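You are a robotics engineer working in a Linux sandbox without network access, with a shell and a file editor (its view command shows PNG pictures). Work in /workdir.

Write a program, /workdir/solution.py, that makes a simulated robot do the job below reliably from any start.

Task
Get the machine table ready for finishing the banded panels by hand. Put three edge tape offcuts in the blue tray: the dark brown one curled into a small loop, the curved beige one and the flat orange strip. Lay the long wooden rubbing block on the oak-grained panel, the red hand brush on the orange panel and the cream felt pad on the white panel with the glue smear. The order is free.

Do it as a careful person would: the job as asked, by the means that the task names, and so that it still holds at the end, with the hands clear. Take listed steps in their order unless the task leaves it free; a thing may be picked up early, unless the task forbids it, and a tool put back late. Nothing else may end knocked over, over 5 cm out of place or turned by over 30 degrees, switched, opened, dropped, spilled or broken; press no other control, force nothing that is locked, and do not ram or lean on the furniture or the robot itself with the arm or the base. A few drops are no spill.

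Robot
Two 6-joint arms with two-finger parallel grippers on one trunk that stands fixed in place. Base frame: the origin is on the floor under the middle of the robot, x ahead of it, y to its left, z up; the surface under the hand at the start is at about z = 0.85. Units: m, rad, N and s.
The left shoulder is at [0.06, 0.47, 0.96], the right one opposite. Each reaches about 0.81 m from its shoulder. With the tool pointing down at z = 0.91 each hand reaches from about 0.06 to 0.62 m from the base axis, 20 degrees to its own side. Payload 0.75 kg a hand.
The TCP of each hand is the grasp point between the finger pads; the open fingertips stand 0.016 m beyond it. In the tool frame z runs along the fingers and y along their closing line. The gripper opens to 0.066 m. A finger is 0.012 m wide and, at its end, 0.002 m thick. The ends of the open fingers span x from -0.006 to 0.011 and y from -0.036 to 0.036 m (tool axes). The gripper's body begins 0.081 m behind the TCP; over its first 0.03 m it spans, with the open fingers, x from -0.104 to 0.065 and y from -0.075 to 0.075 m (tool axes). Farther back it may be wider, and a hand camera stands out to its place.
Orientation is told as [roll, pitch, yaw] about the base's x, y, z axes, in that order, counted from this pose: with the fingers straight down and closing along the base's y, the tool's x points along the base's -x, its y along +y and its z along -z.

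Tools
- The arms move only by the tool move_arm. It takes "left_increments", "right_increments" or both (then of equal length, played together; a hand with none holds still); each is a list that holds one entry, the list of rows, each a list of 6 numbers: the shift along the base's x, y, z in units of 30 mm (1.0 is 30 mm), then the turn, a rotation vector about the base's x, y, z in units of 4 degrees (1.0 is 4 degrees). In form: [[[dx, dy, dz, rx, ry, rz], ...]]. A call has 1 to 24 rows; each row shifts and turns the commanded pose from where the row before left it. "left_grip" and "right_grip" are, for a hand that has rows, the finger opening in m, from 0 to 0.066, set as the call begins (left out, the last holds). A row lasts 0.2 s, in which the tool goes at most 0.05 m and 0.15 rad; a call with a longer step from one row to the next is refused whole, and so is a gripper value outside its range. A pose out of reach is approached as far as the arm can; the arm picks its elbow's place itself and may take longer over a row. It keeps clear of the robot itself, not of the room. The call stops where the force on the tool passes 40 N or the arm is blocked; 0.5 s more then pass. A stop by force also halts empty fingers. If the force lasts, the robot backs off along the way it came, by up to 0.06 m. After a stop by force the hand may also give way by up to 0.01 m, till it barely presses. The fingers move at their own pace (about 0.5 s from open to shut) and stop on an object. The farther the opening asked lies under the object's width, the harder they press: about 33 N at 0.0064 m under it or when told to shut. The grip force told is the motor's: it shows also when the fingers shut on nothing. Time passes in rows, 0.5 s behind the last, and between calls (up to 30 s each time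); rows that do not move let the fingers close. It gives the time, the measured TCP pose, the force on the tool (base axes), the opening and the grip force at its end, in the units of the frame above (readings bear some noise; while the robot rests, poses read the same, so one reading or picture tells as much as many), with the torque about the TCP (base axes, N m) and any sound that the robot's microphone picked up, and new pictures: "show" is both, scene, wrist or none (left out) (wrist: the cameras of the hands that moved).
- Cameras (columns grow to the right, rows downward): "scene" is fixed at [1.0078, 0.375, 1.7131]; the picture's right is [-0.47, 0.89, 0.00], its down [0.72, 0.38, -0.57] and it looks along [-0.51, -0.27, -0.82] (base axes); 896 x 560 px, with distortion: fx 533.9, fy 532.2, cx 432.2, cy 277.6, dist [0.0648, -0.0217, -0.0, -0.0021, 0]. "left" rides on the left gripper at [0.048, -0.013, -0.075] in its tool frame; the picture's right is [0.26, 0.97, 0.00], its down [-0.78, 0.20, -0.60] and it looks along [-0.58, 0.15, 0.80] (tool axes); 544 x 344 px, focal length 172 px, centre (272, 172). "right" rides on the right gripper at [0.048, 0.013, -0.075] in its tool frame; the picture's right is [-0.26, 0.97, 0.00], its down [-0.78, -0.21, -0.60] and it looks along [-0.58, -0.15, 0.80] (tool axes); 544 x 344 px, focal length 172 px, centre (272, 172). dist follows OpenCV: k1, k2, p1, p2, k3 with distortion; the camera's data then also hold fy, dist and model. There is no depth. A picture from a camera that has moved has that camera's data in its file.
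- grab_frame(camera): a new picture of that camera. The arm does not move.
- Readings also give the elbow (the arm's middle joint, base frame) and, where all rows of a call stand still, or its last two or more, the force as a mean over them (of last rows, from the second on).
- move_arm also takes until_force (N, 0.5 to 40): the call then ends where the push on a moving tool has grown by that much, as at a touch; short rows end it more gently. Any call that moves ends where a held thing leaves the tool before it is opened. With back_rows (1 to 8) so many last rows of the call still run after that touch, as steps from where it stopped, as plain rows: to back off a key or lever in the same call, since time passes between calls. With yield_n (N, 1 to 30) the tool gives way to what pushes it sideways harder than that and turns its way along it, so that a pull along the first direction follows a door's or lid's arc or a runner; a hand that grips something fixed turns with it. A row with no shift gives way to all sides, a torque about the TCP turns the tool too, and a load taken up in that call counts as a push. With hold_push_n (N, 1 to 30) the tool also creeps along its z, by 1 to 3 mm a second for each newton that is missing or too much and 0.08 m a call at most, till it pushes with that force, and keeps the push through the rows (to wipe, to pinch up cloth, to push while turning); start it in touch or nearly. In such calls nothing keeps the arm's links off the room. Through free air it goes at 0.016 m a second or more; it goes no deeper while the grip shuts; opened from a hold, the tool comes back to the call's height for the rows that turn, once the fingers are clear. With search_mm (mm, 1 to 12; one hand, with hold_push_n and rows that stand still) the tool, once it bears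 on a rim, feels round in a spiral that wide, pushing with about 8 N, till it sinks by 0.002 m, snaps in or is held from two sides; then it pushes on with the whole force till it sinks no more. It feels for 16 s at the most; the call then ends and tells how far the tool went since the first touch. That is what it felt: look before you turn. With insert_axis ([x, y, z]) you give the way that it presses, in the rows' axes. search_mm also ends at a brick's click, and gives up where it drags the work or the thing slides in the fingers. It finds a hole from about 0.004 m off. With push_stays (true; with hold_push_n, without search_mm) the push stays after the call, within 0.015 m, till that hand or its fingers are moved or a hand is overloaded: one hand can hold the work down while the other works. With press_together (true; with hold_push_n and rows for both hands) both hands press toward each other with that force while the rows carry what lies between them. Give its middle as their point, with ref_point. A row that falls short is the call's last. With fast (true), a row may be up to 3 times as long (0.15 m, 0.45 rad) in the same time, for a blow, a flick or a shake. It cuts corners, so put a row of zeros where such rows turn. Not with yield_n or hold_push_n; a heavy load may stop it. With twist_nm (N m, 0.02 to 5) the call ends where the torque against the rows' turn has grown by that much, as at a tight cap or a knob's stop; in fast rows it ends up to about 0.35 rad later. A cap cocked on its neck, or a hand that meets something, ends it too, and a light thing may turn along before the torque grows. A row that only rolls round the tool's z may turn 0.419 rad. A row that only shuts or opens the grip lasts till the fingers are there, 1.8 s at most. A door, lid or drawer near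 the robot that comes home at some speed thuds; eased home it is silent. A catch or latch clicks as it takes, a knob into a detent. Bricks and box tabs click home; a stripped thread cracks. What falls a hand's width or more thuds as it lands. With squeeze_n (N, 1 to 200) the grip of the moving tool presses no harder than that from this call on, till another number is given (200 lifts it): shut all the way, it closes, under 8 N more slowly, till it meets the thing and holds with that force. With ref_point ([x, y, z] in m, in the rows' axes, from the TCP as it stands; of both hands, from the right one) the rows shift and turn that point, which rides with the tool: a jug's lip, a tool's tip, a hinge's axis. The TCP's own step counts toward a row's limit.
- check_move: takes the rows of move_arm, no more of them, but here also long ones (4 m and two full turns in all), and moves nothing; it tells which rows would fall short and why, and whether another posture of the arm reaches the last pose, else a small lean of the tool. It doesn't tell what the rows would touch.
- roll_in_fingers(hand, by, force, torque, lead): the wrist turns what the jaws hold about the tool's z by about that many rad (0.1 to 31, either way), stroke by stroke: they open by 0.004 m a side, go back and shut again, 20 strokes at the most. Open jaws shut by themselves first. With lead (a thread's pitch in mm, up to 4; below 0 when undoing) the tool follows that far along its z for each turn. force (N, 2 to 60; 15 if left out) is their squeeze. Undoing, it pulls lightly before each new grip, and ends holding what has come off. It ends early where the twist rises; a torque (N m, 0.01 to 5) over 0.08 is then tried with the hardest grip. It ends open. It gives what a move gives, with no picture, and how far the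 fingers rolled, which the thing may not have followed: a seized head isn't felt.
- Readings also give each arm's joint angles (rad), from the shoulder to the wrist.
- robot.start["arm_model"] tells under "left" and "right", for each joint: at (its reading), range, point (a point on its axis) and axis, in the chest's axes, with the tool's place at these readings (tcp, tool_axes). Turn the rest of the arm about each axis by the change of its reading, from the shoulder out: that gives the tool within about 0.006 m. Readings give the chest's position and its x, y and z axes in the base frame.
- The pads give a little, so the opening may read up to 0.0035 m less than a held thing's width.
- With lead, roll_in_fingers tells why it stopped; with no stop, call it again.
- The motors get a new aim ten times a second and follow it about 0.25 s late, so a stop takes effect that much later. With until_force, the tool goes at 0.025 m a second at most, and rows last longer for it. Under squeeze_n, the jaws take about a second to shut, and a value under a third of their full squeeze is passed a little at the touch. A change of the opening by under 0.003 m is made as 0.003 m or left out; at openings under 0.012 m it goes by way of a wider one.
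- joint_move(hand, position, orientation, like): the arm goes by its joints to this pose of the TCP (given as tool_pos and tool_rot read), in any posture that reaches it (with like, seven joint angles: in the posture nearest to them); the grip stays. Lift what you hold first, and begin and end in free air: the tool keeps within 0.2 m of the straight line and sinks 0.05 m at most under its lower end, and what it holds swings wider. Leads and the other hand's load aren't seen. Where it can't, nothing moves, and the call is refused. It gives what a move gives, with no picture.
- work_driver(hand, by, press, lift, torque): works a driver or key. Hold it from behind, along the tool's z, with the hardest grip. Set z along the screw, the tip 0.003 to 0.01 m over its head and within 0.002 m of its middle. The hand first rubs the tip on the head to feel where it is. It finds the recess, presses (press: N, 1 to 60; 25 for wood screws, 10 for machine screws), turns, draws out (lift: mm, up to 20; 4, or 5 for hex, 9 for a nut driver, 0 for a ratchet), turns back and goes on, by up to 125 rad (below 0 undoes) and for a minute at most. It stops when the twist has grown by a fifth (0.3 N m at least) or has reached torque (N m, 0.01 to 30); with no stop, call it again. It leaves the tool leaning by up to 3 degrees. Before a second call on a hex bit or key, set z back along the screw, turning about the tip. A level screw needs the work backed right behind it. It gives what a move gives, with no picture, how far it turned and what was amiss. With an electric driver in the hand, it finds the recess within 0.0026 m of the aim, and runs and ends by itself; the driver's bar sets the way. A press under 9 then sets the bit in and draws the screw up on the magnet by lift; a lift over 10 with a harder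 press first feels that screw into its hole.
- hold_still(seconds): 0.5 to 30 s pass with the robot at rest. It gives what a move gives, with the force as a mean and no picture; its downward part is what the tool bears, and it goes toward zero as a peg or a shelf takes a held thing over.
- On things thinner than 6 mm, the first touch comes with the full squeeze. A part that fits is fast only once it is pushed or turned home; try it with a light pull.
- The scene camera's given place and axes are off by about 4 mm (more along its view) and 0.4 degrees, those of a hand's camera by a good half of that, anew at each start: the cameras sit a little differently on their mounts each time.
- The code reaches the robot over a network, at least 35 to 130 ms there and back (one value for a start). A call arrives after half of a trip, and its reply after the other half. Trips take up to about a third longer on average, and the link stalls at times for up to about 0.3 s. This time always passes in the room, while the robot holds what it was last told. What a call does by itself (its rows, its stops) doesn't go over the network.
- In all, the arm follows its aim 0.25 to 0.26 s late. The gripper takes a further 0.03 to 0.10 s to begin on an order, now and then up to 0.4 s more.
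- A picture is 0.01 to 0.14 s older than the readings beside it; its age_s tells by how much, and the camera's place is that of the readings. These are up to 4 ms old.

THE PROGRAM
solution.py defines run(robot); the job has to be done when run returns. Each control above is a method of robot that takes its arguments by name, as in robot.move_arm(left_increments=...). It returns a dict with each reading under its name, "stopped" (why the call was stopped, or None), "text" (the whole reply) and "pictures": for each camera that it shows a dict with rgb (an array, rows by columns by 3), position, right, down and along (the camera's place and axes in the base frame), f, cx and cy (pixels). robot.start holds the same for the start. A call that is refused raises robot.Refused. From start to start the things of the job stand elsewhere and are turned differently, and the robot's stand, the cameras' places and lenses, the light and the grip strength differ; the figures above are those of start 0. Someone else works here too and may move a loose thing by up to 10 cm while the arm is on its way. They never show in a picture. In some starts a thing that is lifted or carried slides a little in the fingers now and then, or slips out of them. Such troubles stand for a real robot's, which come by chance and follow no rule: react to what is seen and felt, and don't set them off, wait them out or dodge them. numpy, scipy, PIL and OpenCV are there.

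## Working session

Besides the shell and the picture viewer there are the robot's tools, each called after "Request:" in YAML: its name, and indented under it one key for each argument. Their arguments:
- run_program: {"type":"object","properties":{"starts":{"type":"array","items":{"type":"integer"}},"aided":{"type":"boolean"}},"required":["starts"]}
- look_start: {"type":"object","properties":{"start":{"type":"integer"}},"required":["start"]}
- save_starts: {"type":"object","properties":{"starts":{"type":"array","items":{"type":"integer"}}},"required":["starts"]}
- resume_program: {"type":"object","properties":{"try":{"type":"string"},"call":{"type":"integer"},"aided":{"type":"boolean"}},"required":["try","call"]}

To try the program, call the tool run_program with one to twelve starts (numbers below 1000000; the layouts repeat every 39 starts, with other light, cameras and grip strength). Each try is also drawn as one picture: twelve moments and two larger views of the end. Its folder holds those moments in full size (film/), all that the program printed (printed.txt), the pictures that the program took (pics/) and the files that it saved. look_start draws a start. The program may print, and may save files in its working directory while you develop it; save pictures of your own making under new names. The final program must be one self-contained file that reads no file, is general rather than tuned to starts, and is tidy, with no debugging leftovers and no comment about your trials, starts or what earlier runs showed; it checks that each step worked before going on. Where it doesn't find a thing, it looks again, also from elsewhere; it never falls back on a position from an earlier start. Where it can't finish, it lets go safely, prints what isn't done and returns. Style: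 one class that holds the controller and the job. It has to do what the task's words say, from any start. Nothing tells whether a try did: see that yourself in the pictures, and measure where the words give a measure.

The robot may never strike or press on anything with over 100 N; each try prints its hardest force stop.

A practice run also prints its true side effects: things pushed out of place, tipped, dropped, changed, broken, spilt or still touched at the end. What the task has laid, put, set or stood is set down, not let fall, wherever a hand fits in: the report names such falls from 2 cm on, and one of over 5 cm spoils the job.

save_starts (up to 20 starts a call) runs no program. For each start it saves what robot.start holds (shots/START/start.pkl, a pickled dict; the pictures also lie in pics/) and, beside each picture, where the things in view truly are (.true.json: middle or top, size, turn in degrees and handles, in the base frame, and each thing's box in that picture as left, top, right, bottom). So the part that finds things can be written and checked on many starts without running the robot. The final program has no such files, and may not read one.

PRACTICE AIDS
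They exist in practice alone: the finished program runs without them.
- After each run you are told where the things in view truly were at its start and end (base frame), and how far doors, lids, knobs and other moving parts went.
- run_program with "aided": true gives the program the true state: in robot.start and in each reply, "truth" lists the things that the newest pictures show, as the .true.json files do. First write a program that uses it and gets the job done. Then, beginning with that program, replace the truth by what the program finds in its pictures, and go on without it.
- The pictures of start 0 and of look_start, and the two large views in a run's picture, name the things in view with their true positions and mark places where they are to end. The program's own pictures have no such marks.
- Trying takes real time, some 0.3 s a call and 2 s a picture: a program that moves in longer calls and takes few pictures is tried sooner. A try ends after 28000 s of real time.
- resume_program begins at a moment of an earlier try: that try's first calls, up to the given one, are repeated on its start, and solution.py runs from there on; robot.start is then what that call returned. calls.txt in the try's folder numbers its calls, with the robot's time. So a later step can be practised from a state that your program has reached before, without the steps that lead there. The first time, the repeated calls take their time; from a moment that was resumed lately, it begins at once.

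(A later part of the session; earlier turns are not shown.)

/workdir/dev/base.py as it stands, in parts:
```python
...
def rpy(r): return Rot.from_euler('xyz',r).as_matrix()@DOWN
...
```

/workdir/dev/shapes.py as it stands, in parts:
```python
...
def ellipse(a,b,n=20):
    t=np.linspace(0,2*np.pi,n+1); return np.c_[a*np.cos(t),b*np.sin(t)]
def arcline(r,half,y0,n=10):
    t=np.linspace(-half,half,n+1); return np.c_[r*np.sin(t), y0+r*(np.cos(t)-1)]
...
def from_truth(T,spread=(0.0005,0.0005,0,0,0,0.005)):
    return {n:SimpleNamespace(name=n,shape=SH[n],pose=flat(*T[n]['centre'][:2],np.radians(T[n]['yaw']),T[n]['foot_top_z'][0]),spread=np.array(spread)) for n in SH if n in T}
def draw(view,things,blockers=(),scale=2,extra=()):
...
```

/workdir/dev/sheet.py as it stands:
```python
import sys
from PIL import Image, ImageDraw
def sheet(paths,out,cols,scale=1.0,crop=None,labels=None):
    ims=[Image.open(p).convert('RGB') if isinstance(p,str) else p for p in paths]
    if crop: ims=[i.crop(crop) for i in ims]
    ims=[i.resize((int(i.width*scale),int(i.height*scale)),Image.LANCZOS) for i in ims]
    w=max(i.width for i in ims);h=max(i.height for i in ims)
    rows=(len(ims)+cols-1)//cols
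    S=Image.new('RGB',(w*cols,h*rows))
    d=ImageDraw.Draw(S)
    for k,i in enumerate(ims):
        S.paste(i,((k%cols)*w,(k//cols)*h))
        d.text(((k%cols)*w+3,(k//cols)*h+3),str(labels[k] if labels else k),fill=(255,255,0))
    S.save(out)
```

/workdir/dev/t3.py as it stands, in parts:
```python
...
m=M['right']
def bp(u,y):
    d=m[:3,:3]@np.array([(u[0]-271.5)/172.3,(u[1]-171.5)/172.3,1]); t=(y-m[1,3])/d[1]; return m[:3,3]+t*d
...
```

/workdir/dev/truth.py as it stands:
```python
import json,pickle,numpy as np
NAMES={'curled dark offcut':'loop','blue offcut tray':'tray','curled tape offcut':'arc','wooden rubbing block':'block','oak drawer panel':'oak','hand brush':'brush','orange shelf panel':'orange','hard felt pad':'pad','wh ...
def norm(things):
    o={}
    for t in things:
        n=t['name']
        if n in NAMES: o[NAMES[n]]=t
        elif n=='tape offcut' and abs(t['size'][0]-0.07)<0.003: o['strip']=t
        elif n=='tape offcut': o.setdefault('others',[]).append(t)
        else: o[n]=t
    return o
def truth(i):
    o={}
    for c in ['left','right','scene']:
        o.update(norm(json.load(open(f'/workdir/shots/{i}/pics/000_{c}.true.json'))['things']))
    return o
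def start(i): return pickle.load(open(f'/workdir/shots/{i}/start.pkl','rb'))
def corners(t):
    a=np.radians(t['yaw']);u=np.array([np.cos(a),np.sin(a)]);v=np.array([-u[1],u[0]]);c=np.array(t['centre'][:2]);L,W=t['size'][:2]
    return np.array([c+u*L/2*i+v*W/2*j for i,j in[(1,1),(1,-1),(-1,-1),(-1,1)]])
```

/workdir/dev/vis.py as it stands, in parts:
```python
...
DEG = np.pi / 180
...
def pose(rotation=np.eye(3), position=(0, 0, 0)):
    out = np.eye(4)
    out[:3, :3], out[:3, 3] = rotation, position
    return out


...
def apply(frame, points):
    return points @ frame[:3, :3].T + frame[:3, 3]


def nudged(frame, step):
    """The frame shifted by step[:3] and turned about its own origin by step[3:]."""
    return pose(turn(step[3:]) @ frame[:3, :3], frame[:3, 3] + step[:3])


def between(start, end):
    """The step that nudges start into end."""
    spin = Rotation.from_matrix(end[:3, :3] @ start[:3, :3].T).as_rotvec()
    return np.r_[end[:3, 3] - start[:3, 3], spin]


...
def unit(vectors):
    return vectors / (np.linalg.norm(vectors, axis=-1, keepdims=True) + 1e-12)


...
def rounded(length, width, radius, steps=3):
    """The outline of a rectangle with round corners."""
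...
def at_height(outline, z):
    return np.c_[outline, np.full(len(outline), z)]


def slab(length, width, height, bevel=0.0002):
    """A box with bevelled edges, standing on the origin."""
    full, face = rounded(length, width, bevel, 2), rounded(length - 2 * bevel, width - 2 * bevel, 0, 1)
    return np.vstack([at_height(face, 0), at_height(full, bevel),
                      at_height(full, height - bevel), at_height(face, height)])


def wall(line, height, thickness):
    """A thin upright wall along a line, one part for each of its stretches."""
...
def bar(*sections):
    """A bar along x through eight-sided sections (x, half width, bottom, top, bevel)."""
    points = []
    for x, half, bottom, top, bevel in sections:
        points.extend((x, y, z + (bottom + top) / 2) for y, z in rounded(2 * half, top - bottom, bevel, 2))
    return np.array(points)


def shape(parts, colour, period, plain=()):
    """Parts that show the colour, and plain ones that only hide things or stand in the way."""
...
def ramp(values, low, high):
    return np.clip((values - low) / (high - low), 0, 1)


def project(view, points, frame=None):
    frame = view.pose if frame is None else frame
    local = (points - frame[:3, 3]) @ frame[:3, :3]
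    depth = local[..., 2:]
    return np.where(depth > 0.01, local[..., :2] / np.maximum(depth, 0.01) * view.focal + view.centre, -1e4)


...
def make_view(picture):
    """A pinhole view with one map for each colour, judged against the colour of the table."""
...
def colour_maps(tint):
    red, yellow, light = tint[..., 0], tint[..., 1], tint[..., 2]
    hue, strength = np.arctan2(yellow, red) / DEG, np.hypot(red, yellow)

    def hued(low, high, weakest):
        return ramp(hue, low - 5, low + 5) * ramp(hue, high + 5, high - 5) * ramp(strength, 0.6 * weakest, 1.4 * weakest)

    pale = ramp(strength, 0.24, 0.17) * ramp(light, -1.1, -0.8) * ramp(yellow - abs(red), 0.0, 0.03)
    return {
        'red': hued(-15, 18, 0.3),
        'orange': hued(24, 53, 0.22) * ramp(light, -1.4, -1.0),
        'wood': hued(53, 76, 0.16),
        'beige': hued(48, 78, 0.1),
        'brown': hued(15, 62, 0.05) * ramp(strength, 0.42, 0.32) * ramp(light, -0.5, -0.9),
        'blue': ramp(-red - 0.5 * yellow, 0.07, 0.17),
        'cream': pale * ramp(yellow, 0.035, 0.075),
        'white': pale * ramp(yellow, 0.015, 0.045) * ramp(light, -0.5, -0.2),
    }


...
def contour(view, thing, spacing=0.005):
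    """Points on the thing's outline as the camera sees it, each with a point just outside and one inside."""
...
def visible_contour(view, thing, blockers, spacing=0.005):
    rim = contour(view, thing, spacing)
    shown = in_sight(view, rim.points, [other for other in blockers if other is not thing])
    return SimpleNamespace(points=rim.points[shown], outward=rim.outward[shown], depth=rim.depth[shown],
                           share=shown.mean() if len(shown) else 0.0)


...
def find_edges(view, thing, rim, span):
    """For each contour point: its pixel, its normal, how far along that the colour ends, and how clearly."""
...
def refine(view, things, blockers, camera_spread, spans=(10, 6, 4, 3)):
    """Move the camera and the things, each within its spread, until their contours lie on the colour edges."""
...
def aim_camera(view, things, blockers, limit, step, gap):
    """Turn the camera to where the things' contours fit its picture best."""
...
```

View /workdir/view/w.png

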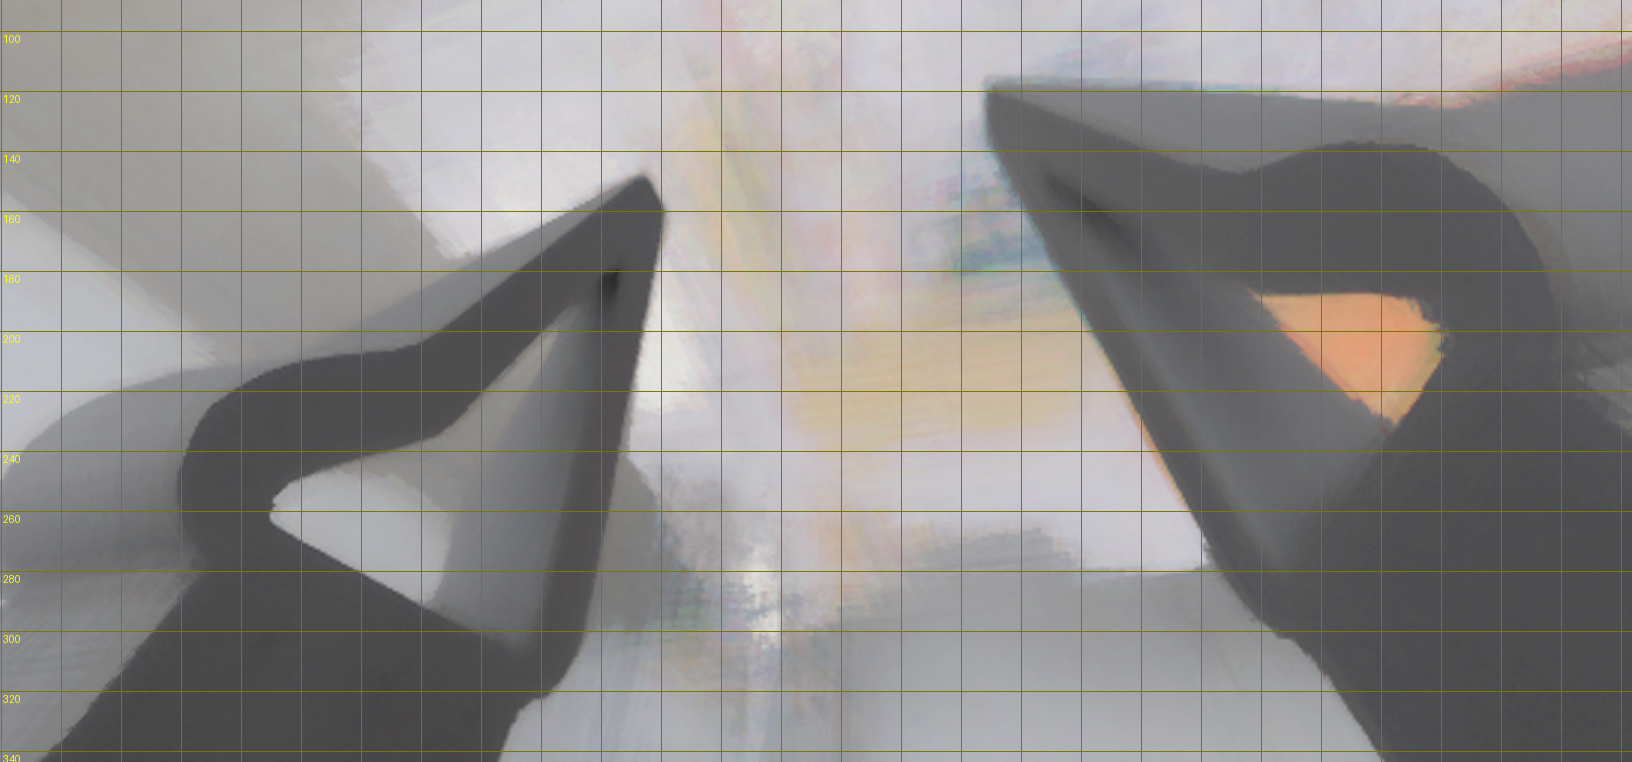

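```bash
cd /workdir; cat >> dev/t3.py <<'E'
print()
for u in ((215,148),(221,160),(196,295),(183,320),(140,204),(100,210),(72,224),(60,250),(66,278),(20,340),(166,340)): print(u,bp(u,-.033))
for u in ((329,118),(329,136),(415,147),(460,137),(500,155),(518,195),(410,280),(425,300),(460,340)): print(u,bp(u,.033))
def bx(u,x):
    d=m[:3,:3]@np.array([(u[0]-271.5)/172.3,(u[1]-171.5)/172.3,1]); t=(x-m[0,3])/d[0]; return m[:3,3]+t*d
for u in ((110,205),(470,124),(544,112),(0,238),(50,214)):
    print(u,[bx(u,x) for x in (.016,.02,.025)])
E
python3 dev/t3.py | tail -26
```

```text
(215, 148) [ 0.0078 -0.033   0.0158]
(221, 160) [-0.0009 -0.033   0.0155]
(196, 295) [-0.0166 -0.033  -0.0518]
(183, 320) [-0.0137 -0.033  -0.0595]
(140, 204) [ 0.0218 -0.033  -0.0416]
(100, 210) [ 0.0283 -0.033  -0.0492]
(72, 224) [ 0.0301 -0.033  -0.0542]
(60, 250) [ 0.0281 -0.033  -0.0586]
(66, 278) [ 0.0238 -0.033  -0.0616]
(20, 340) [ 0.0229 -0.033  -0.0698]
(166, 340) [-0.0091 -0.033  -0.0649]
(329, 118) [0.0109 0.033  0.0109]
(329, 136) [-0.0007  0.033   0.0136]
(415, 147) [ 0.0273  0.033  -0.0488]
(460, 137) [ 0.0326  0.033  -0.0555]
(500, 155) [ 0.0327  0.033  -0.0602]
(518, 195) [ 0.0299  0.033  -0.0632]
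(410, 280) [-0.0048  0.033  -0.0578]
(425, 300) [-0.0032  0.033  -0.0623]
(460, 340) [ 0.0008  0.033  -0.0691]
(110, 205) [array([ 0.016 , -0.0589, -0.0308]), array([ 0.02  , -0.0498, -0.0364]), array([ 0.025 , -0.0386, -0.0435])]
(470, 124) [array([ 0.016 ,  0.0616, -0.0288]), array([ 0.02  ,  0.0554, -0.0347]), array([ 0.025 ,  0.0477, -0.0421])]
(544, 112) [array([ 0.016 ,  0.0768, -0.0307]), array([ 0.02  ,  0.0687, -0.0363]), array([ 0.025 ,  0.0586, -0.0434])]
(0, 238) [array([ 0.016 , -0.1052, -0.0371]), array([ 0.02  , -0.0903, -0.0419]), array([ 0.025 , -0.0717, -0.048 ])]
(50, 214) [array([ 0.016 , -0.0919, -0.0281]), array([ 0.02  , -0.0787, -0.0341]), array([ 0.025 , -0.0622, -0.0415])]
```

```bash
cd /workdir; python3 - <<'E'
import re
s=open('dev/vis.py').read()
s=s.replace("""        'white': pale""","""        'black': ramp(light, -0.45, -0.75) * ramp(strength, 0.2, 0.12),
        'white': pale""")
open('dev/vis.py','w').write(s)
E
cat > dev/fitshape.py <<'E'
import sys,pickle,glob,time,json; sys.path.insert(0,'/workdir/dev')
from shapes import *
from truth import *
from base import rpy
from sheet import sheet
from scipy.optimize import least_squares
from scipy.spatial import cKDTree
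np.set_printoptions(precision=4,suppress=True,linewidth=200)
def fit(make,p0,cases,rounds=(6,4,3,3),between_rounds=None,scale=1e-3,prior=0.3):
    """cases: list of (view, thing, blockers); thing.shape is replaced"""
    p=np.array(p0,float)
    for span in rounds:
        for v,t,b in cases: t.shape=make(p,t)
        if between_rounds: between_rounds()
        data=[]
        for v,t,b in cases:
            rim=visible_contour(v,t,b,0.003)
            if len(rim.points)<4: continue
            px,n,sh,c=find_edges(v,t,rim,span); ok=c>0.4
            if ok.sum()>3: data.append((v,t,(px+n*sh[:,None])[ok],n[ok]))
        def res(q):
            out=[];cache={}
            for v,t,E,n in data:
                key=getattr(t,'side',0)
                if key not in cache: cache[key]=make(q,t)
                t.shape=cache[key]; rim=contour(v,t,0.001); px=project(v,rim.points); nn=unit(project(v,rim.points+1e-4*rim.outward)-px)
                al=unit(project(v, rim.points + 1e-4 * np.cross(rim.outward, unit(rim.points - v.pose[:3, 3]))) - px); n2=al[:,::-1]*[1,-1]; n2*=np.sign((n2*nn).sum(1))[:,None]
                i=cKDTree(np.c_[px,n2*4]).query(np.c_[E,n*4])[1]
                out.append(((E-px[i])*n2[i]).sum(1))
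            return np.concatenate(out+[(q-np.array(p0))/scale*prior])
        for it in range(3):
            r=res(p); J=np.stack([(res(p+e*scale*.3)-res(p-e*scale*.3))/(.6*scale) for e in np.eye(len(p))],1)
            w=1/(1+(r/1.0)**2)/(1+(abs(J).max(1)*scale/8)**4); w[-len(p):]=1
            p=p-np.linalg.solve(J.T@(w[:,None]*J),J.T@(w*r))
        print(span,len(r),'med',np.median(abs(r)).round(2),p,flush=True)
    for v,t,b in cases: t.shape=make(p,t)
    return p
def finger_shape(p,t):
    x0,x1,z,th,x2,x3,th2,yi=p; s=t.side
    tip=[(x,s*(y+yi),z) for x in(x0,x1) for y in(0,th)]+[(x,s*(y+yi),-.04) for x in(x2,x3) for y in(0,th2)]
    kn=[(x,s*y,zz) for x,zz in((-.0165,-.04),(.023,-.038),(.032,-.048),(.032,-.072),(-.019,-.06),(-.012,-.072)) for y in(0,.03)]
    return shape([np.array(tip)],'black',1,[np.array(kn)])
if __name__=='__main__':
    cases=[];groups=[]
    def add(r,h):
        v=make_view(r['pictures'][h]); Tt=pose(rpy(r[h+'_tool_rot']),r[h+'_tool_pos']); w=r[h+'_width']
        fs=[SimpleNamespace(side=s,pose=Tt@pose(position=(0,s*w/2,0)),spread=np.zeros(6)) for s in(-1,1)]
        groups.append((v,fs,v.pose.copy(),Tt)); cases.extend((v,f,[]) for f in fs)
    for i in range(0,39,2):
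        for h in('left','right'): add(start(i),h)
    def br():
        out=[]
        for v,fs,p0,Tt in groups:
            v.pose=p0.copy(); refine(v,fs,[],np.array([.0015]*3+[.004]*3),spans=(6,4,3)); out.append(np.r_[between(np.linalg.inv(Tt)@p0,np.linalg.inv(Tt)@v.pose),np.mean([f.match for f in fs])])
        out=np.array(out); print('cam err mean',out.mean(0),'sd',out.std(0))
    p=fit(finger_shape,[-.001,.008,.016,.0015,-.0143,.0215,.019,0.0],cases,rounds=(5,4))
    p=fit(finger_shape,p,cases,rounds=(3,3,3),between_rounds=br,prior=1)
    sheet([draw(g[0],g[1]) for g in groups[:4]],'view/w.png',2,0.8)
E
time python3 dev/fitshape.py
```

```text
5 2726 med 1.97 [-0.0015  0.0077  0.0167  0.0021 -0.014   0.0216  0.0185  0.0004]
4 2753 med 1.85 [-0.0019  0.0076  0.0173  0.0018 -0.0141  0.0217  0.0181  0.0007]
cam err mean [-0.0004 -0.0003  0.0004  0.0001 -0.0001  0.0003  0.8321] sd [0.0013 0.0011 0.0012 0.0017 0.0011 0.0022 0.0669]
3 3046 med 0.24 [-0.0024  0.0076  0.0177  0.0014 -0.0139  0.0213  0.0195  0.0009]
cam err mean [-0.0003 -0.0004  0.0003  0.     -0.0003  0.0003  0.8417] sd [0.0014 0.0011 0.0013 0.0019 0.0011 0.0019 0.0665]
3 3141 med 0.27 [-0.0025  0.0075  0.0179  0.0012 -0.014   0.0211  0.0199  0.001 ]
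cam err mean [-0.0002 -0.0004  0.0002  0.     -0.0004  0.0003  0.8444] sd [0.0014 0.0011 0.0012 0.0018 0.0011 0.0019 0.0682]
3 3146 med 0.27 [-0.0026  0.0074  0.018   0.0012 -0.014   0.0211  0.02    0.0011]
real	0m12.890s
user	0m12.476s
sys	0m0.556s
```

View /workdir/view/w.png

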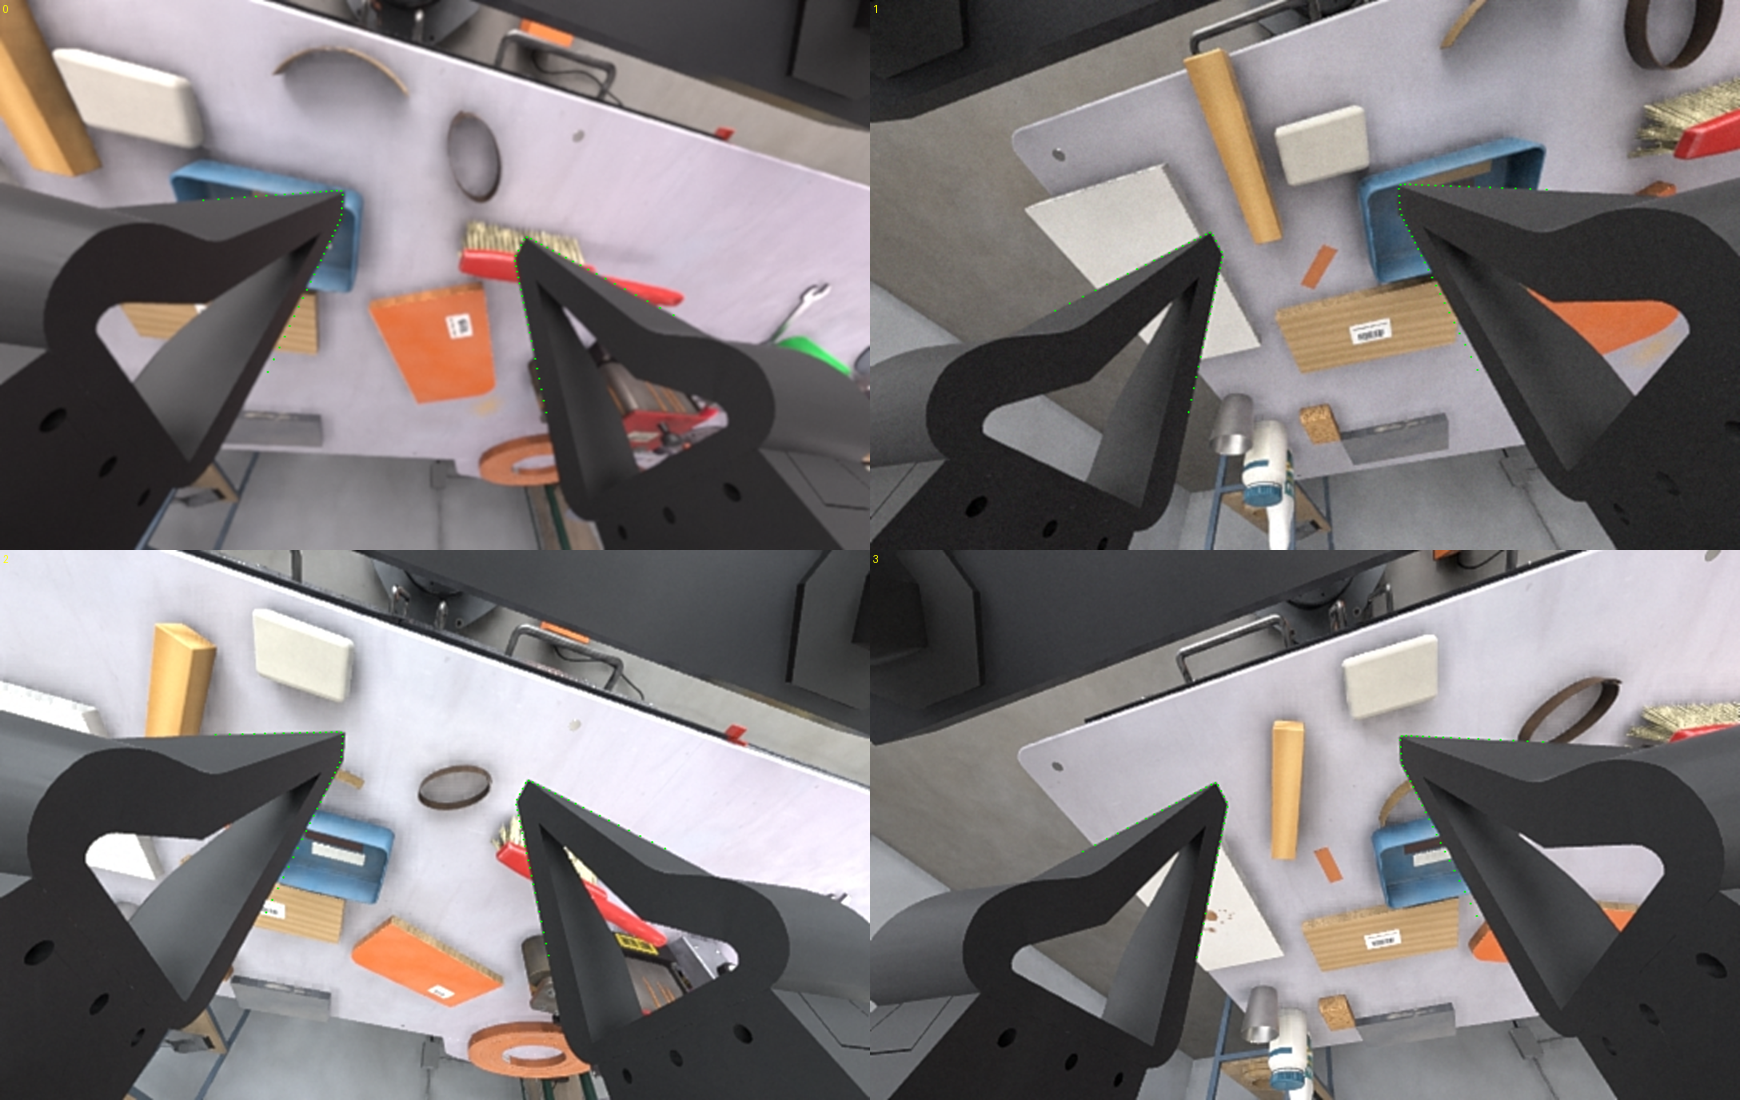

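```bash
cd /workdir; cat > dev/t4.py <<'E'
from fitshape import *
from PIL import Image
MOUNT={'right':pose(Rotation.from_matrix([[-0.256,-0.7757,-0.5768],[0.9666,-0.2055,-0.1528],[0,-0.5967,0.8025]]).as_matrix(),(0.0477,0.0126,-0.0754))}
def finger_shape(p,t):
    x0,x1,z,th,x2,x3,th2,yi,y2=p; s=t.side
    tip=[(x,s*(y+yi),z) for x in(x0,x1) for y in(0,th)]+[(x2,s*y2,-.04),(x3,0,-.04),(x3,s*th2,-.04),(x2+.004,s*th2,-.04)]
    kn=[(x,s*y,zz) for x,zz in((-.0165,-.04),(.023,-.038),(.032,-.048),(.032,-.072),(-.019,-.06),(-.012,-.072)) for y in(0,.03)]
    return shape([np.array(tip)],'black',1,[np.array(kn)])
cases=[];groups=[]
def add(pic,Tt,w,g):
    v=make_view(pic)
    fs=[SimpleNamespace(side=s,pose=Tt@pose(position=(0,s*w/2,0)),spread=np.zeros(6)) for s in(-1,1)]
    groups.append((v,fs,v.pose.copy(),Tt,g)); cases.extend((v,f,[o for o in fs if o is not f]) for f in fs)
for i in range(0,39,2):
    for h in('left','right'):
        r=start(i); add(r['pictures'][h],pose(rpy(r[h+'_tool_rot']),r[h+'_tool_pos']),r[h+'_width'],(i,h))
for rep in range(3):
  for n,w in (('006',.066),('051',.066),('053',.066),('056',.05),('057',.04),('058',.03),('059',.02),('061',.01)):
    pic=json.load(open(f'runs/003_start0/pics/{n}_right.json')); pic['rgb']=np.array(Image.open(f'runs/003_start0/pics/{n}_right.png').convert('RGB'))
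    add(pic,make_view(pic).pose@np.linalg.inv(MOUNT['right']),w,'multi')
def br():
    out=[];multi=[]
    for v,fs,p0,Tt,g in groups:
        v.pose=p0.copy(); refine(v,fs,[],np.array([.0015]*3+[.003]*3),spans=(6,4,3)); e=between(np.linalg.inv(Tt)@p0,np.linalg.inv(Tt)@v.pose)
        (multi if g=='multi' else out).append(e)
    out=np.array(out); print('cam err mean',out.mean(0),'sd',out.std(0))
    m=np.mean(multi,0)
    for v,fs,p0,Tt,g in groups:
        if g=='multi': v.pose=Tt@nudged(np.linalg.inv(Tt)@p0,m)
    br.multi=np.array(multi[:8])
p=[-.0015,.0077,.016,.0015,-.0143,.0215,.019,0.0,0]
for k in range(3): p=fit(finger_shape,p,cases,rounds=(4,3,3),between_rounds=br,prior=.5)
print(br.multi*1000)
E
cd /workdir; time PYTHONPATH=dev python3 dev/t4.py | tail -14
```

```text
Traceback (most recent call last):
  File "/workdir/dev/t4.py", line 1, in <module>
    from fitshape import *
  File "/workdir/dev/fitshape.py", line 2, in <module>
    from shapes import *
  File "/workdir/dev/shapes.py", line 1, in <module>
    from vis import *
  File "/workdir/dev/vis.py", line 3, in <module>
    import cv2
ModuleNotFoundError: No module named 'cv2'

real	0m0.047s
user	0m0.047s
sys	0m0.000s
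```

```bash
cd /workdir; time python3 dev/t4.py | tail -14
```

```text
cam err mean [-0.0003 -0.0004 -0.0008  0.0001 -0.0003  0.0001] sd [0.0015 0.0013 0.0018 0.0008 0.0004 0.0011]
4 4366 med 0.19 [-0.0019  0.0079  0.0154  0.002  -0.0212  0.0193  0.0259  0.0002  0.0054]
cam err mean [-0.0003 -0.0004 -0.0009  0.0001 -0.0003  0.0001] sd [0.0016 0.0013 0.0018 0.0008 0.0004 0.0011]
3 4342 med 0.19 [-0.0019  0.008   0.0154  0.002  -0.0212  0.0193  0.0259  0.0003  0.0055]
cam err mean [-0.0002 -0.0004 -0.001   0.0001 -0.0003  0.0001] sd [0.0016 0.0013 0.0018 0.0007 0.0004 0.0011]
3 4336 med 0.19 [-0.0019  0.008   0.0154  0.002  -0.0213  0.0193  0.0259  0.0003  0.0055]
[[-2.6611 -0.7141  1.3936  0.6561 -0.67   -0.6484]
 [-2.6513 -0.709   1.2586  0.8386 -0.6452 -0.6642]
 [-2.6334 -0.7542  1.1773  0.3635 -0.5131 -0.5391]
 [-2.5931 -0.7051  0.9806  0.2329 -0.606   0.0803]
 [-2.41   -0.5692  0.6635  0.332  -0.6108 -0.1708]
 [-2.2458 -0.5547  0.2602  0.2543 -0.4549  0.1004]
 [-2.0573 -0.545  -0.1007  0.6293 -0.6513 -0.3214]
 [-1.7473 -0.4922 -0.6818  0.683  -0.6043 -0.3   ]]
real	0m38.338s
user	0m37.512s
sys	0m0.856s
```

```bash
cd /workdir; cat > dev/t5.py <<'E'
from fitshape import *
from PIL import Image
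MOUNT={'right':pose(Rotation.from_matrix([[-0.256,-0.7757,-0.5768],[0.9666,-0.2055,-0.1528],[0,-0.5967,0.8025]]).as_matrix(),(0.0477,0.0126,-0.0754))}
def tip(s):
    a=np.array([(x,s*y,.016) for x in(-.0018,.008) for y in(0,.0018)]); b=np.array([(-.02,s*.0045,-.04),(.02,0,-.04),(.02,s*.024,-.04),(-.016,s*.024,-.04)])
    c=np.array([a[0],a[2],a[3],a[1]])*.65+b*.35
    return shape([np.vstack([a,c])],'black',1,[np.vstack([c,b])])
R=[]
for n,w in (('006',.0659),('051',.0659),('053',.0659),('056',.0499),('057',.04),('058',.0301),('059',.0201),('061',.0099)):
    pic=json.load(open(f'runs/003_start0/pics/{n}_right.json')); pic['rgb']=np.array(Image.open(f'runs/003_start0/pics/{n}_right.png').convert('RGB'))
    v=make_view(pic); Tt=v.pose@np.linalg.inv(MOUNT['right'])
    for s in(-1,1):
        f=SimpleNamespace(shape=tip(s),pose=Tt@pose(position=(.002,s*w/2,0)),spread=np.array([.003]*3+[0]*3))
        refine(v,[f],[],np.zeros(6),spans=(8,5,3,3)); P=apply(np.linalg.inv(Tt)@f.pose,np.array([.008,0,.016]))-MOUNT['right'][:3,3]
        R.append((s,w,P[0]/P[2],P[1]/P[2])); print(s,w,P/P[2],f.match)
R=np.array(R); A=np.c_[R[:,0]*R[:,1]/2,R[:,0],np.ones(len(R))]; c=np.linalg.lstsq(A,R[:,3],rcond=None)[0]; print('Z',1/c[0],'yi',c[1]/c[0],'yc',-c[2]/c[0],'X',R[:,2].mean()/c[0],(A@c-R[:,3])/c[0])
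# population: tip rays with open fingers
out=[]
for i in range(39):
  for h in ('left','right'):
    r=start(i); v=make_view(r['pictures'][h]); Tt=pose(rpy(r[h+'_tool_rot']),r[h+'_tool_pos']); w=r[h+'_width']; cam=apply(np.linalg.inv(Tt),v.pose[:3,3]); Q=[]
    for s in(-1,1):
        f=SimpleNamespace(shape=tip(s),pose=Tt@pose(position=(0,s*w/2,0)),spread=np.array([.003]*3+[0]*3))
        refine(v,[f],[],np.zeros(6),spans=(8,5,3,3)); P=apply(np.linalg.inv(Tt)@f.pose,np.array([.008,0,.016]))-cam; Q.append(P/P[2])
    Z=w/(Q[1][1]-Q[0][1]); out.append(np.r_[cam+Z*(Q[0]+Q[1])/2,Q[0][0]-Q[1][0]])
out=np.array(out); print(out[0::2].mean(0),out[1::2].mean(0),out.std(0))
E
python3 dev/t5.py
```

```text
-1 0.0659 [-0.4136 -0.5032  1.    ] 1.0
1 0.0659 [-0.4131  0.2399  1.    ] 1.0
-1 0.0659 [-0.413  -0.5023  1.    ] 1.0
1 0.0659 [-0.4133  0.2402  1.    ] 0.9090909090909091
-1 0.0659 [-0.4131 -0.5024  1.    ] 1.0
1 0.0659 [-0.414   0.2396  1.    ] 1.0
-1 0.0499 [-0.4125 -0.4126  1.    ] 1.0
1 0.0499 [-0.4125  0.1499  1.    ] 0.9090909090909091
-1 0.04 [-0.4136 -0.3582  1.    ] 1.0
1 0.04 [-0.4122  0.0932  1.    ] 0.9090909090909091
-1 0.0301 [-0.4139 -0.3014  1.    ] 1.0
1 0.0301 [-0.4122  0.0365  1.    ] 0.9090909090909091
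-1 0.0201 [-0.4128 -0.2445  1.    ] 1.0
1 0.0201 [-0.4116 -0.0177  1.    ] 1.0
-1 0.0099 [-0.4134 -0.1886  1.    ] 1.0
1 0.0099 [-0.4165 -0.0653  1.    ] 1.0
Z 0.08965539955186264 yi 0.00028731966964725075 yc 0.011751441128208175 X -0.037046258810700165 [ 0.0001 -0.      0.     -0.      0.0001  0.      0.      0.      0.0001  0.0002 -0.0001  0.0003 -0.0002  0.0002 -0.0001 -0.0007]
[0.008  0.0004 0.0162 0.0027] [ 0.0087  0.0004  0.0153 -0.0022] [0.0017 0.0014 0.0019 0.0045]
```

```bash
cd /workdir; cat >> dev/shapes.py <<'E'
def finger(s):
    tip=np.array([(-.0016,0,.016),(.0082,0,.016),(.0082,.0018,.016),(-.0016,.0018,.016)]); base=np.array([(-.02,.0045,-.04),(.02,0,-.04),(.02,.024,-.04),(-.016,.024,-.04)])
    mid=tip*.65+base*.35
    kn=np.array([(x,y,zz) for x,zz in((-.019,-.04),(.023,-.038),(.032,-.048),(.032,-.072),(-.021,-.058),(-.012,-.072)) for y in(0,.03)])
    m=np.array([1,s,1]); o=np.array([0,.0003,0])
    return shape([(np.vstack([tip,mid])+o)*m],'black',1,[(np.vstack([mid,base])+o)*m,kn*m])
FINGER={s:finger(s) for s in(-1,1)}
def fingers(Tt,w): return [SimpleNamespace(shape=FINGER[s],pose=Tt@pose(position=(0,s*w/2,0)),spread=np.zeros(6)) for s in(-1,1)]
E
cat > dev/t6.py <<'E'
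from fitshape import *
views=[]
def add(r,h,T):
    v=make_view(r['pictures'][h]); th=from_truth(T); bl=list(th.values())
    if h!='scene':
        Tt=pose(rpy(r[h+'_tool_rot']),r[h+'_tool_pos']); fs=fingers(Tt,r[h+'_width']); refine(v,fs,[],np.array([.002]*3+[.002]*3),spans=(8,5,3))
        rel=[np.linalg.inv(v.pose)@f.pose for f in fs]
        mask=np.zeros(v.clear.shape,np.uint8)
        for f in fs:
            for part in f.shape.solids:
                loc=apply(np.linalg.inv(v.pose)@f.pose,part); loc[:,2]=np.maximum(loc[:,2],.004); uv=loc[:,:2]/loc[:,2:]*v.focal+v.centre
                cv2.fillConvexPoly(mask,cv2.convexHull(uv.astype(np.int32)),1)
        v.clear*=1-cv2.dilate(mask,np.ones((5,5)))
    use=[th[n] for n in 'block pad oak white orange strip tray'.split()]
    if h!='scene': aim_camera(v,use,bl,9*DEG,1.5*DEG,6)
    s=refine(v,use,bl,np.array([.01]*3+([.05]*3 if h!='scene' else [.01]*3)))
    v.sd=s[:3].max(); v.h=h
    views.append((v,th))
for f in sorted(glob.glob('runs/004_start4/shot*.pkl')):
    d=pickle.load(open(f,'rb')); add(d,d['hand'],truth(4))
for i in range(39):
    for h in('left','right','scene'):
        if h!='scene' or i%3==0: add(start(i),h,truth(i))
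good=[(v,th) for v,th in views if v.sd<(.0022 if v.h!='scene' else 1)]; print(len(views),len(good))
def cases(n): return [(v,th[n],list(th.values())) for v,th in good]
def mk_loop(p,t): return shape(wall(ellipse(p[0],p[1])+p[2:4],p[4],.001),'brown',np.pi)
def mk_arc(p,t):
    return shape(wall(arcline(p[0],np.arcsin(p[1]/p[0]),p[2])+[p[3],0],p[4],.001),'beige',2*np.pi)
def mk_brush(p,t):
    return shape([bar((p[0],p[1],p[2],p[3],.003),(p[4],p[1],p[2],p[3],.003),(p[5],p[6],p[7],p[8],.003)),bar((p[9],p[10],p[11],p[12],.004),(0,p[13],p[14],p[15],.005))],'red',2*np.pi,[bar((0,.012,0,.035,.001),(.125,.012,0,.035,.001))])
def mk_box(col): return lambda p,t: shape([slab(*p)],col,np.pi)
def mk_tray(p,t):
    tr=rounded(p[0],p[1],p[2]); bo=rounded(p[4],p[5],p[2]); return shape([np.vstack([at_height(tr,p[3]),at_height(bo,0)])],'blue',np.pi)
print('loop');fit(mk_loop,[.045,.024,0,0,.018],cases('loop'))
print('arc');fit(mk_arc,[.07,.054,.018,0,.022],cases('arc'),rounds=(10,6,4,3))
print('brush');fit(mk_brush,[-.015,.016,.046,.064,.1,.138,.009,.048,.064,-.142,.008,.055,.07,.011,.052,.074],cases('brush'),rounds=(8,5,4,3))
print('pad');fit(mk_box('cream'),[.085,.055,.025,.002],cases('pad'),rounds=(3,3))
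print('block');fit(mk_box('wood'),[.17,.032,.032,.002],cases('block'),rounds=(3,3))
print('tray');fit(mk_tray,[.17,.12,.012,.045,.168,.118],cases('tray'),rounds=(3,3))
sheet([draw(views[k][0],views[k][1].values(),views[k][1].values()) for k in (10,13,14,18)],'view/w.png',2,0.8)
E
time python3 dev/t6.py
```

```text
112 65
loop
6 6456 med 0.44 [0.0444 0.0246 0.0001 0.0007 0.0179]
4 6316 med 0.44 [0.0444 0.0247 0.0001 0.0007 0.0179]
3 6269 med 0.44 [0.0444 0.0247 0.0001 0.0007 0.0179]
3 6266 med 0.44 [0.0444 0.0247 0.0001 0.0007 0.0179]
arc
10 4392 med 1.83 [0.0667 0.0544 0.0179 0.0042 0.0216]
6 4075 med 0.87 [0.0675 0.0571 0.0186 0.0078 0.0216]
4 4576 med 0.57 [0.0715 0.0607 0.0189 0.01   0.0214]
3 4436 med 0.48 [0.0736 0.0632 0.0189 0.0109 0.0213]
brush
8 4033 med 0.68 [-0.0165  0.0165  0.0454  0.0601  0.1019  0.1395  0.0126  0.0453  0.0599 -0.1384  0.0086  0.0574  0.0736  0.0104  0.0452  0.0704]
5 4008 med 0.6 [-0.0183  0.0166  0.0452  0.0595  0.1047  0.1401  0.0132  0.046   0.059  -0.1376  0.0085  0.0572  0.0745  0.0107  0.0454  0.0692]
4 3991 med 0.57 [-0.0189  0.0167  0.0453  0.0594  0.1061  0.1402  0.0132  0.0462  0.0588 -0.1373  0.0087  0.0573  0.0747  0.0105  0.0453  0.0687]
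3 3968 med 0.56 [-0.0192  0.0167  0.0451  0.0594  0.1065  0.1403  0.0133  0.0463  0.0586 -0.1372  0.0087  0.0574  0.0748  0.0107  0.0454  0.0682]
pad
3 4966 med 0.42 [0.084  0.0541 0.0246 0.003 ]
3 4945 med 0.43 [0.0841 0.0542 0.0247 0.0033]
block
3 7756 med 0.21 [0.1694 0.0312 0.0323 0.0011]
3 7747 med 0.21 [0.1693 0.0311 0.0323 0.001 ]
tray
3 8347 med 0.43 [0.1685 0.1188 0.0091 0.0446 0.1672 0.1173]
3 8590 med 0.42 [0.1683 0.1184 0.0086 0.0447 0.167  0.1172]
real	1m26.931s
user	1m34.463s
sys	0m2.314s
```

View /workdir/view/w.png

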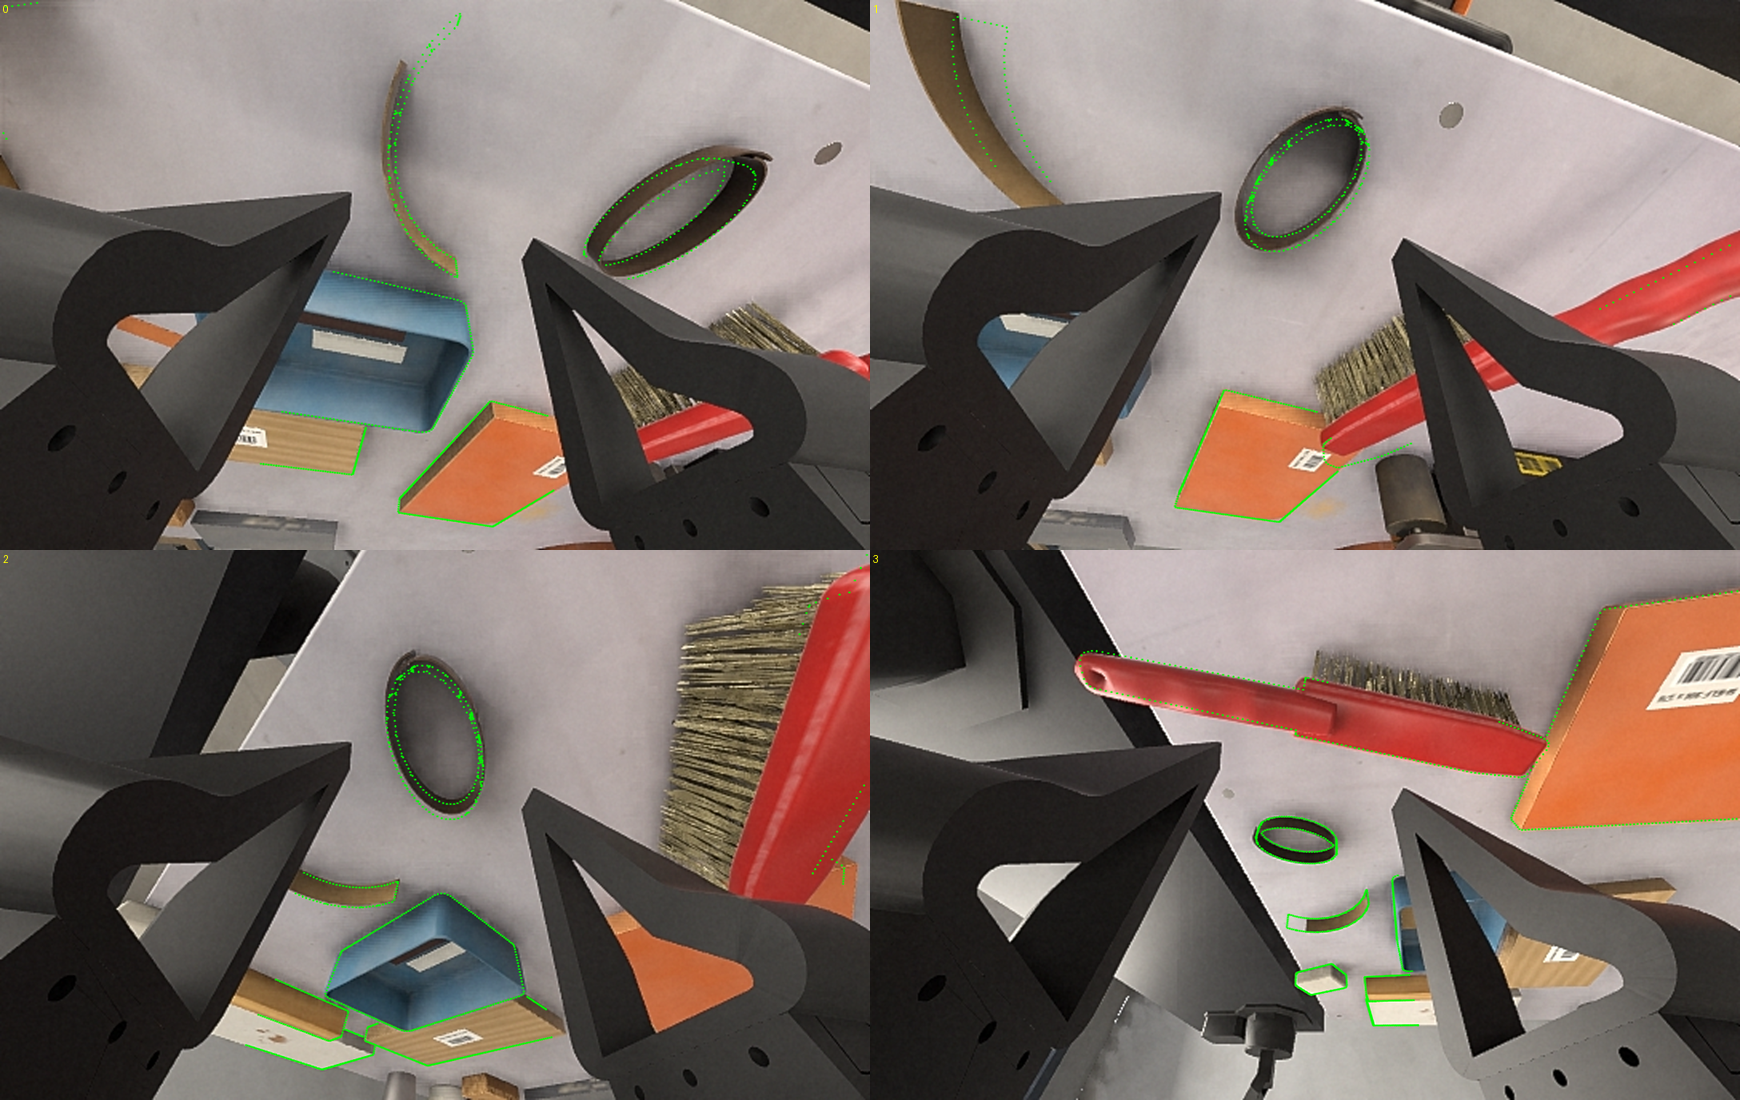

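```bash
cd /workdir; python3 - <<'E'
s=open('dev/t6.py').read()
s=s[:s.index("print('loop')")]
s+='''
def mk_arc(p,t):
    a=p[5]*10; R=np.array([[np.cos(a),np.sin(a)],[-np.sin(a),np.cos(a)]])
    return shape(wall(arcline(p[0],np.arcsin(p[1]/p[0]),0)@R+[p[3],p[2]],p[4],.001),'beige',2*np.pi)
print('arc');fit(mk_arc,[.075,.054,.018,0.0,.022,0.015],cases('arc'),rounds=(6,4,3,3),prior=.1)
sheet([draw(views[k][0],[views[k][1]['arc']],views[k][1].values()) for k in (10,12)],'view/w.png',2,0.7)
'''
open('dev/t7.py','w').write(s)
E
python3 dev/t7.py
```

```text
112 65
arc
6 4792 med 0.53 [ 0.074   0.0538  0.0178 -0.0013  0.0214  0.017 ]
4 4663 med 0.5 [ 0.0746  0.0542  0.0175 -0.0026  0.0214  0.0188]
3 4662 med 0.47 [ 0.0749  0.0548  0.0173 -0.0036  0.0214  0.0202]
3 4678 med 0.45 [ 0.0752  0.0552  0.0171 -0.0043  0.0214  0.0211]
```

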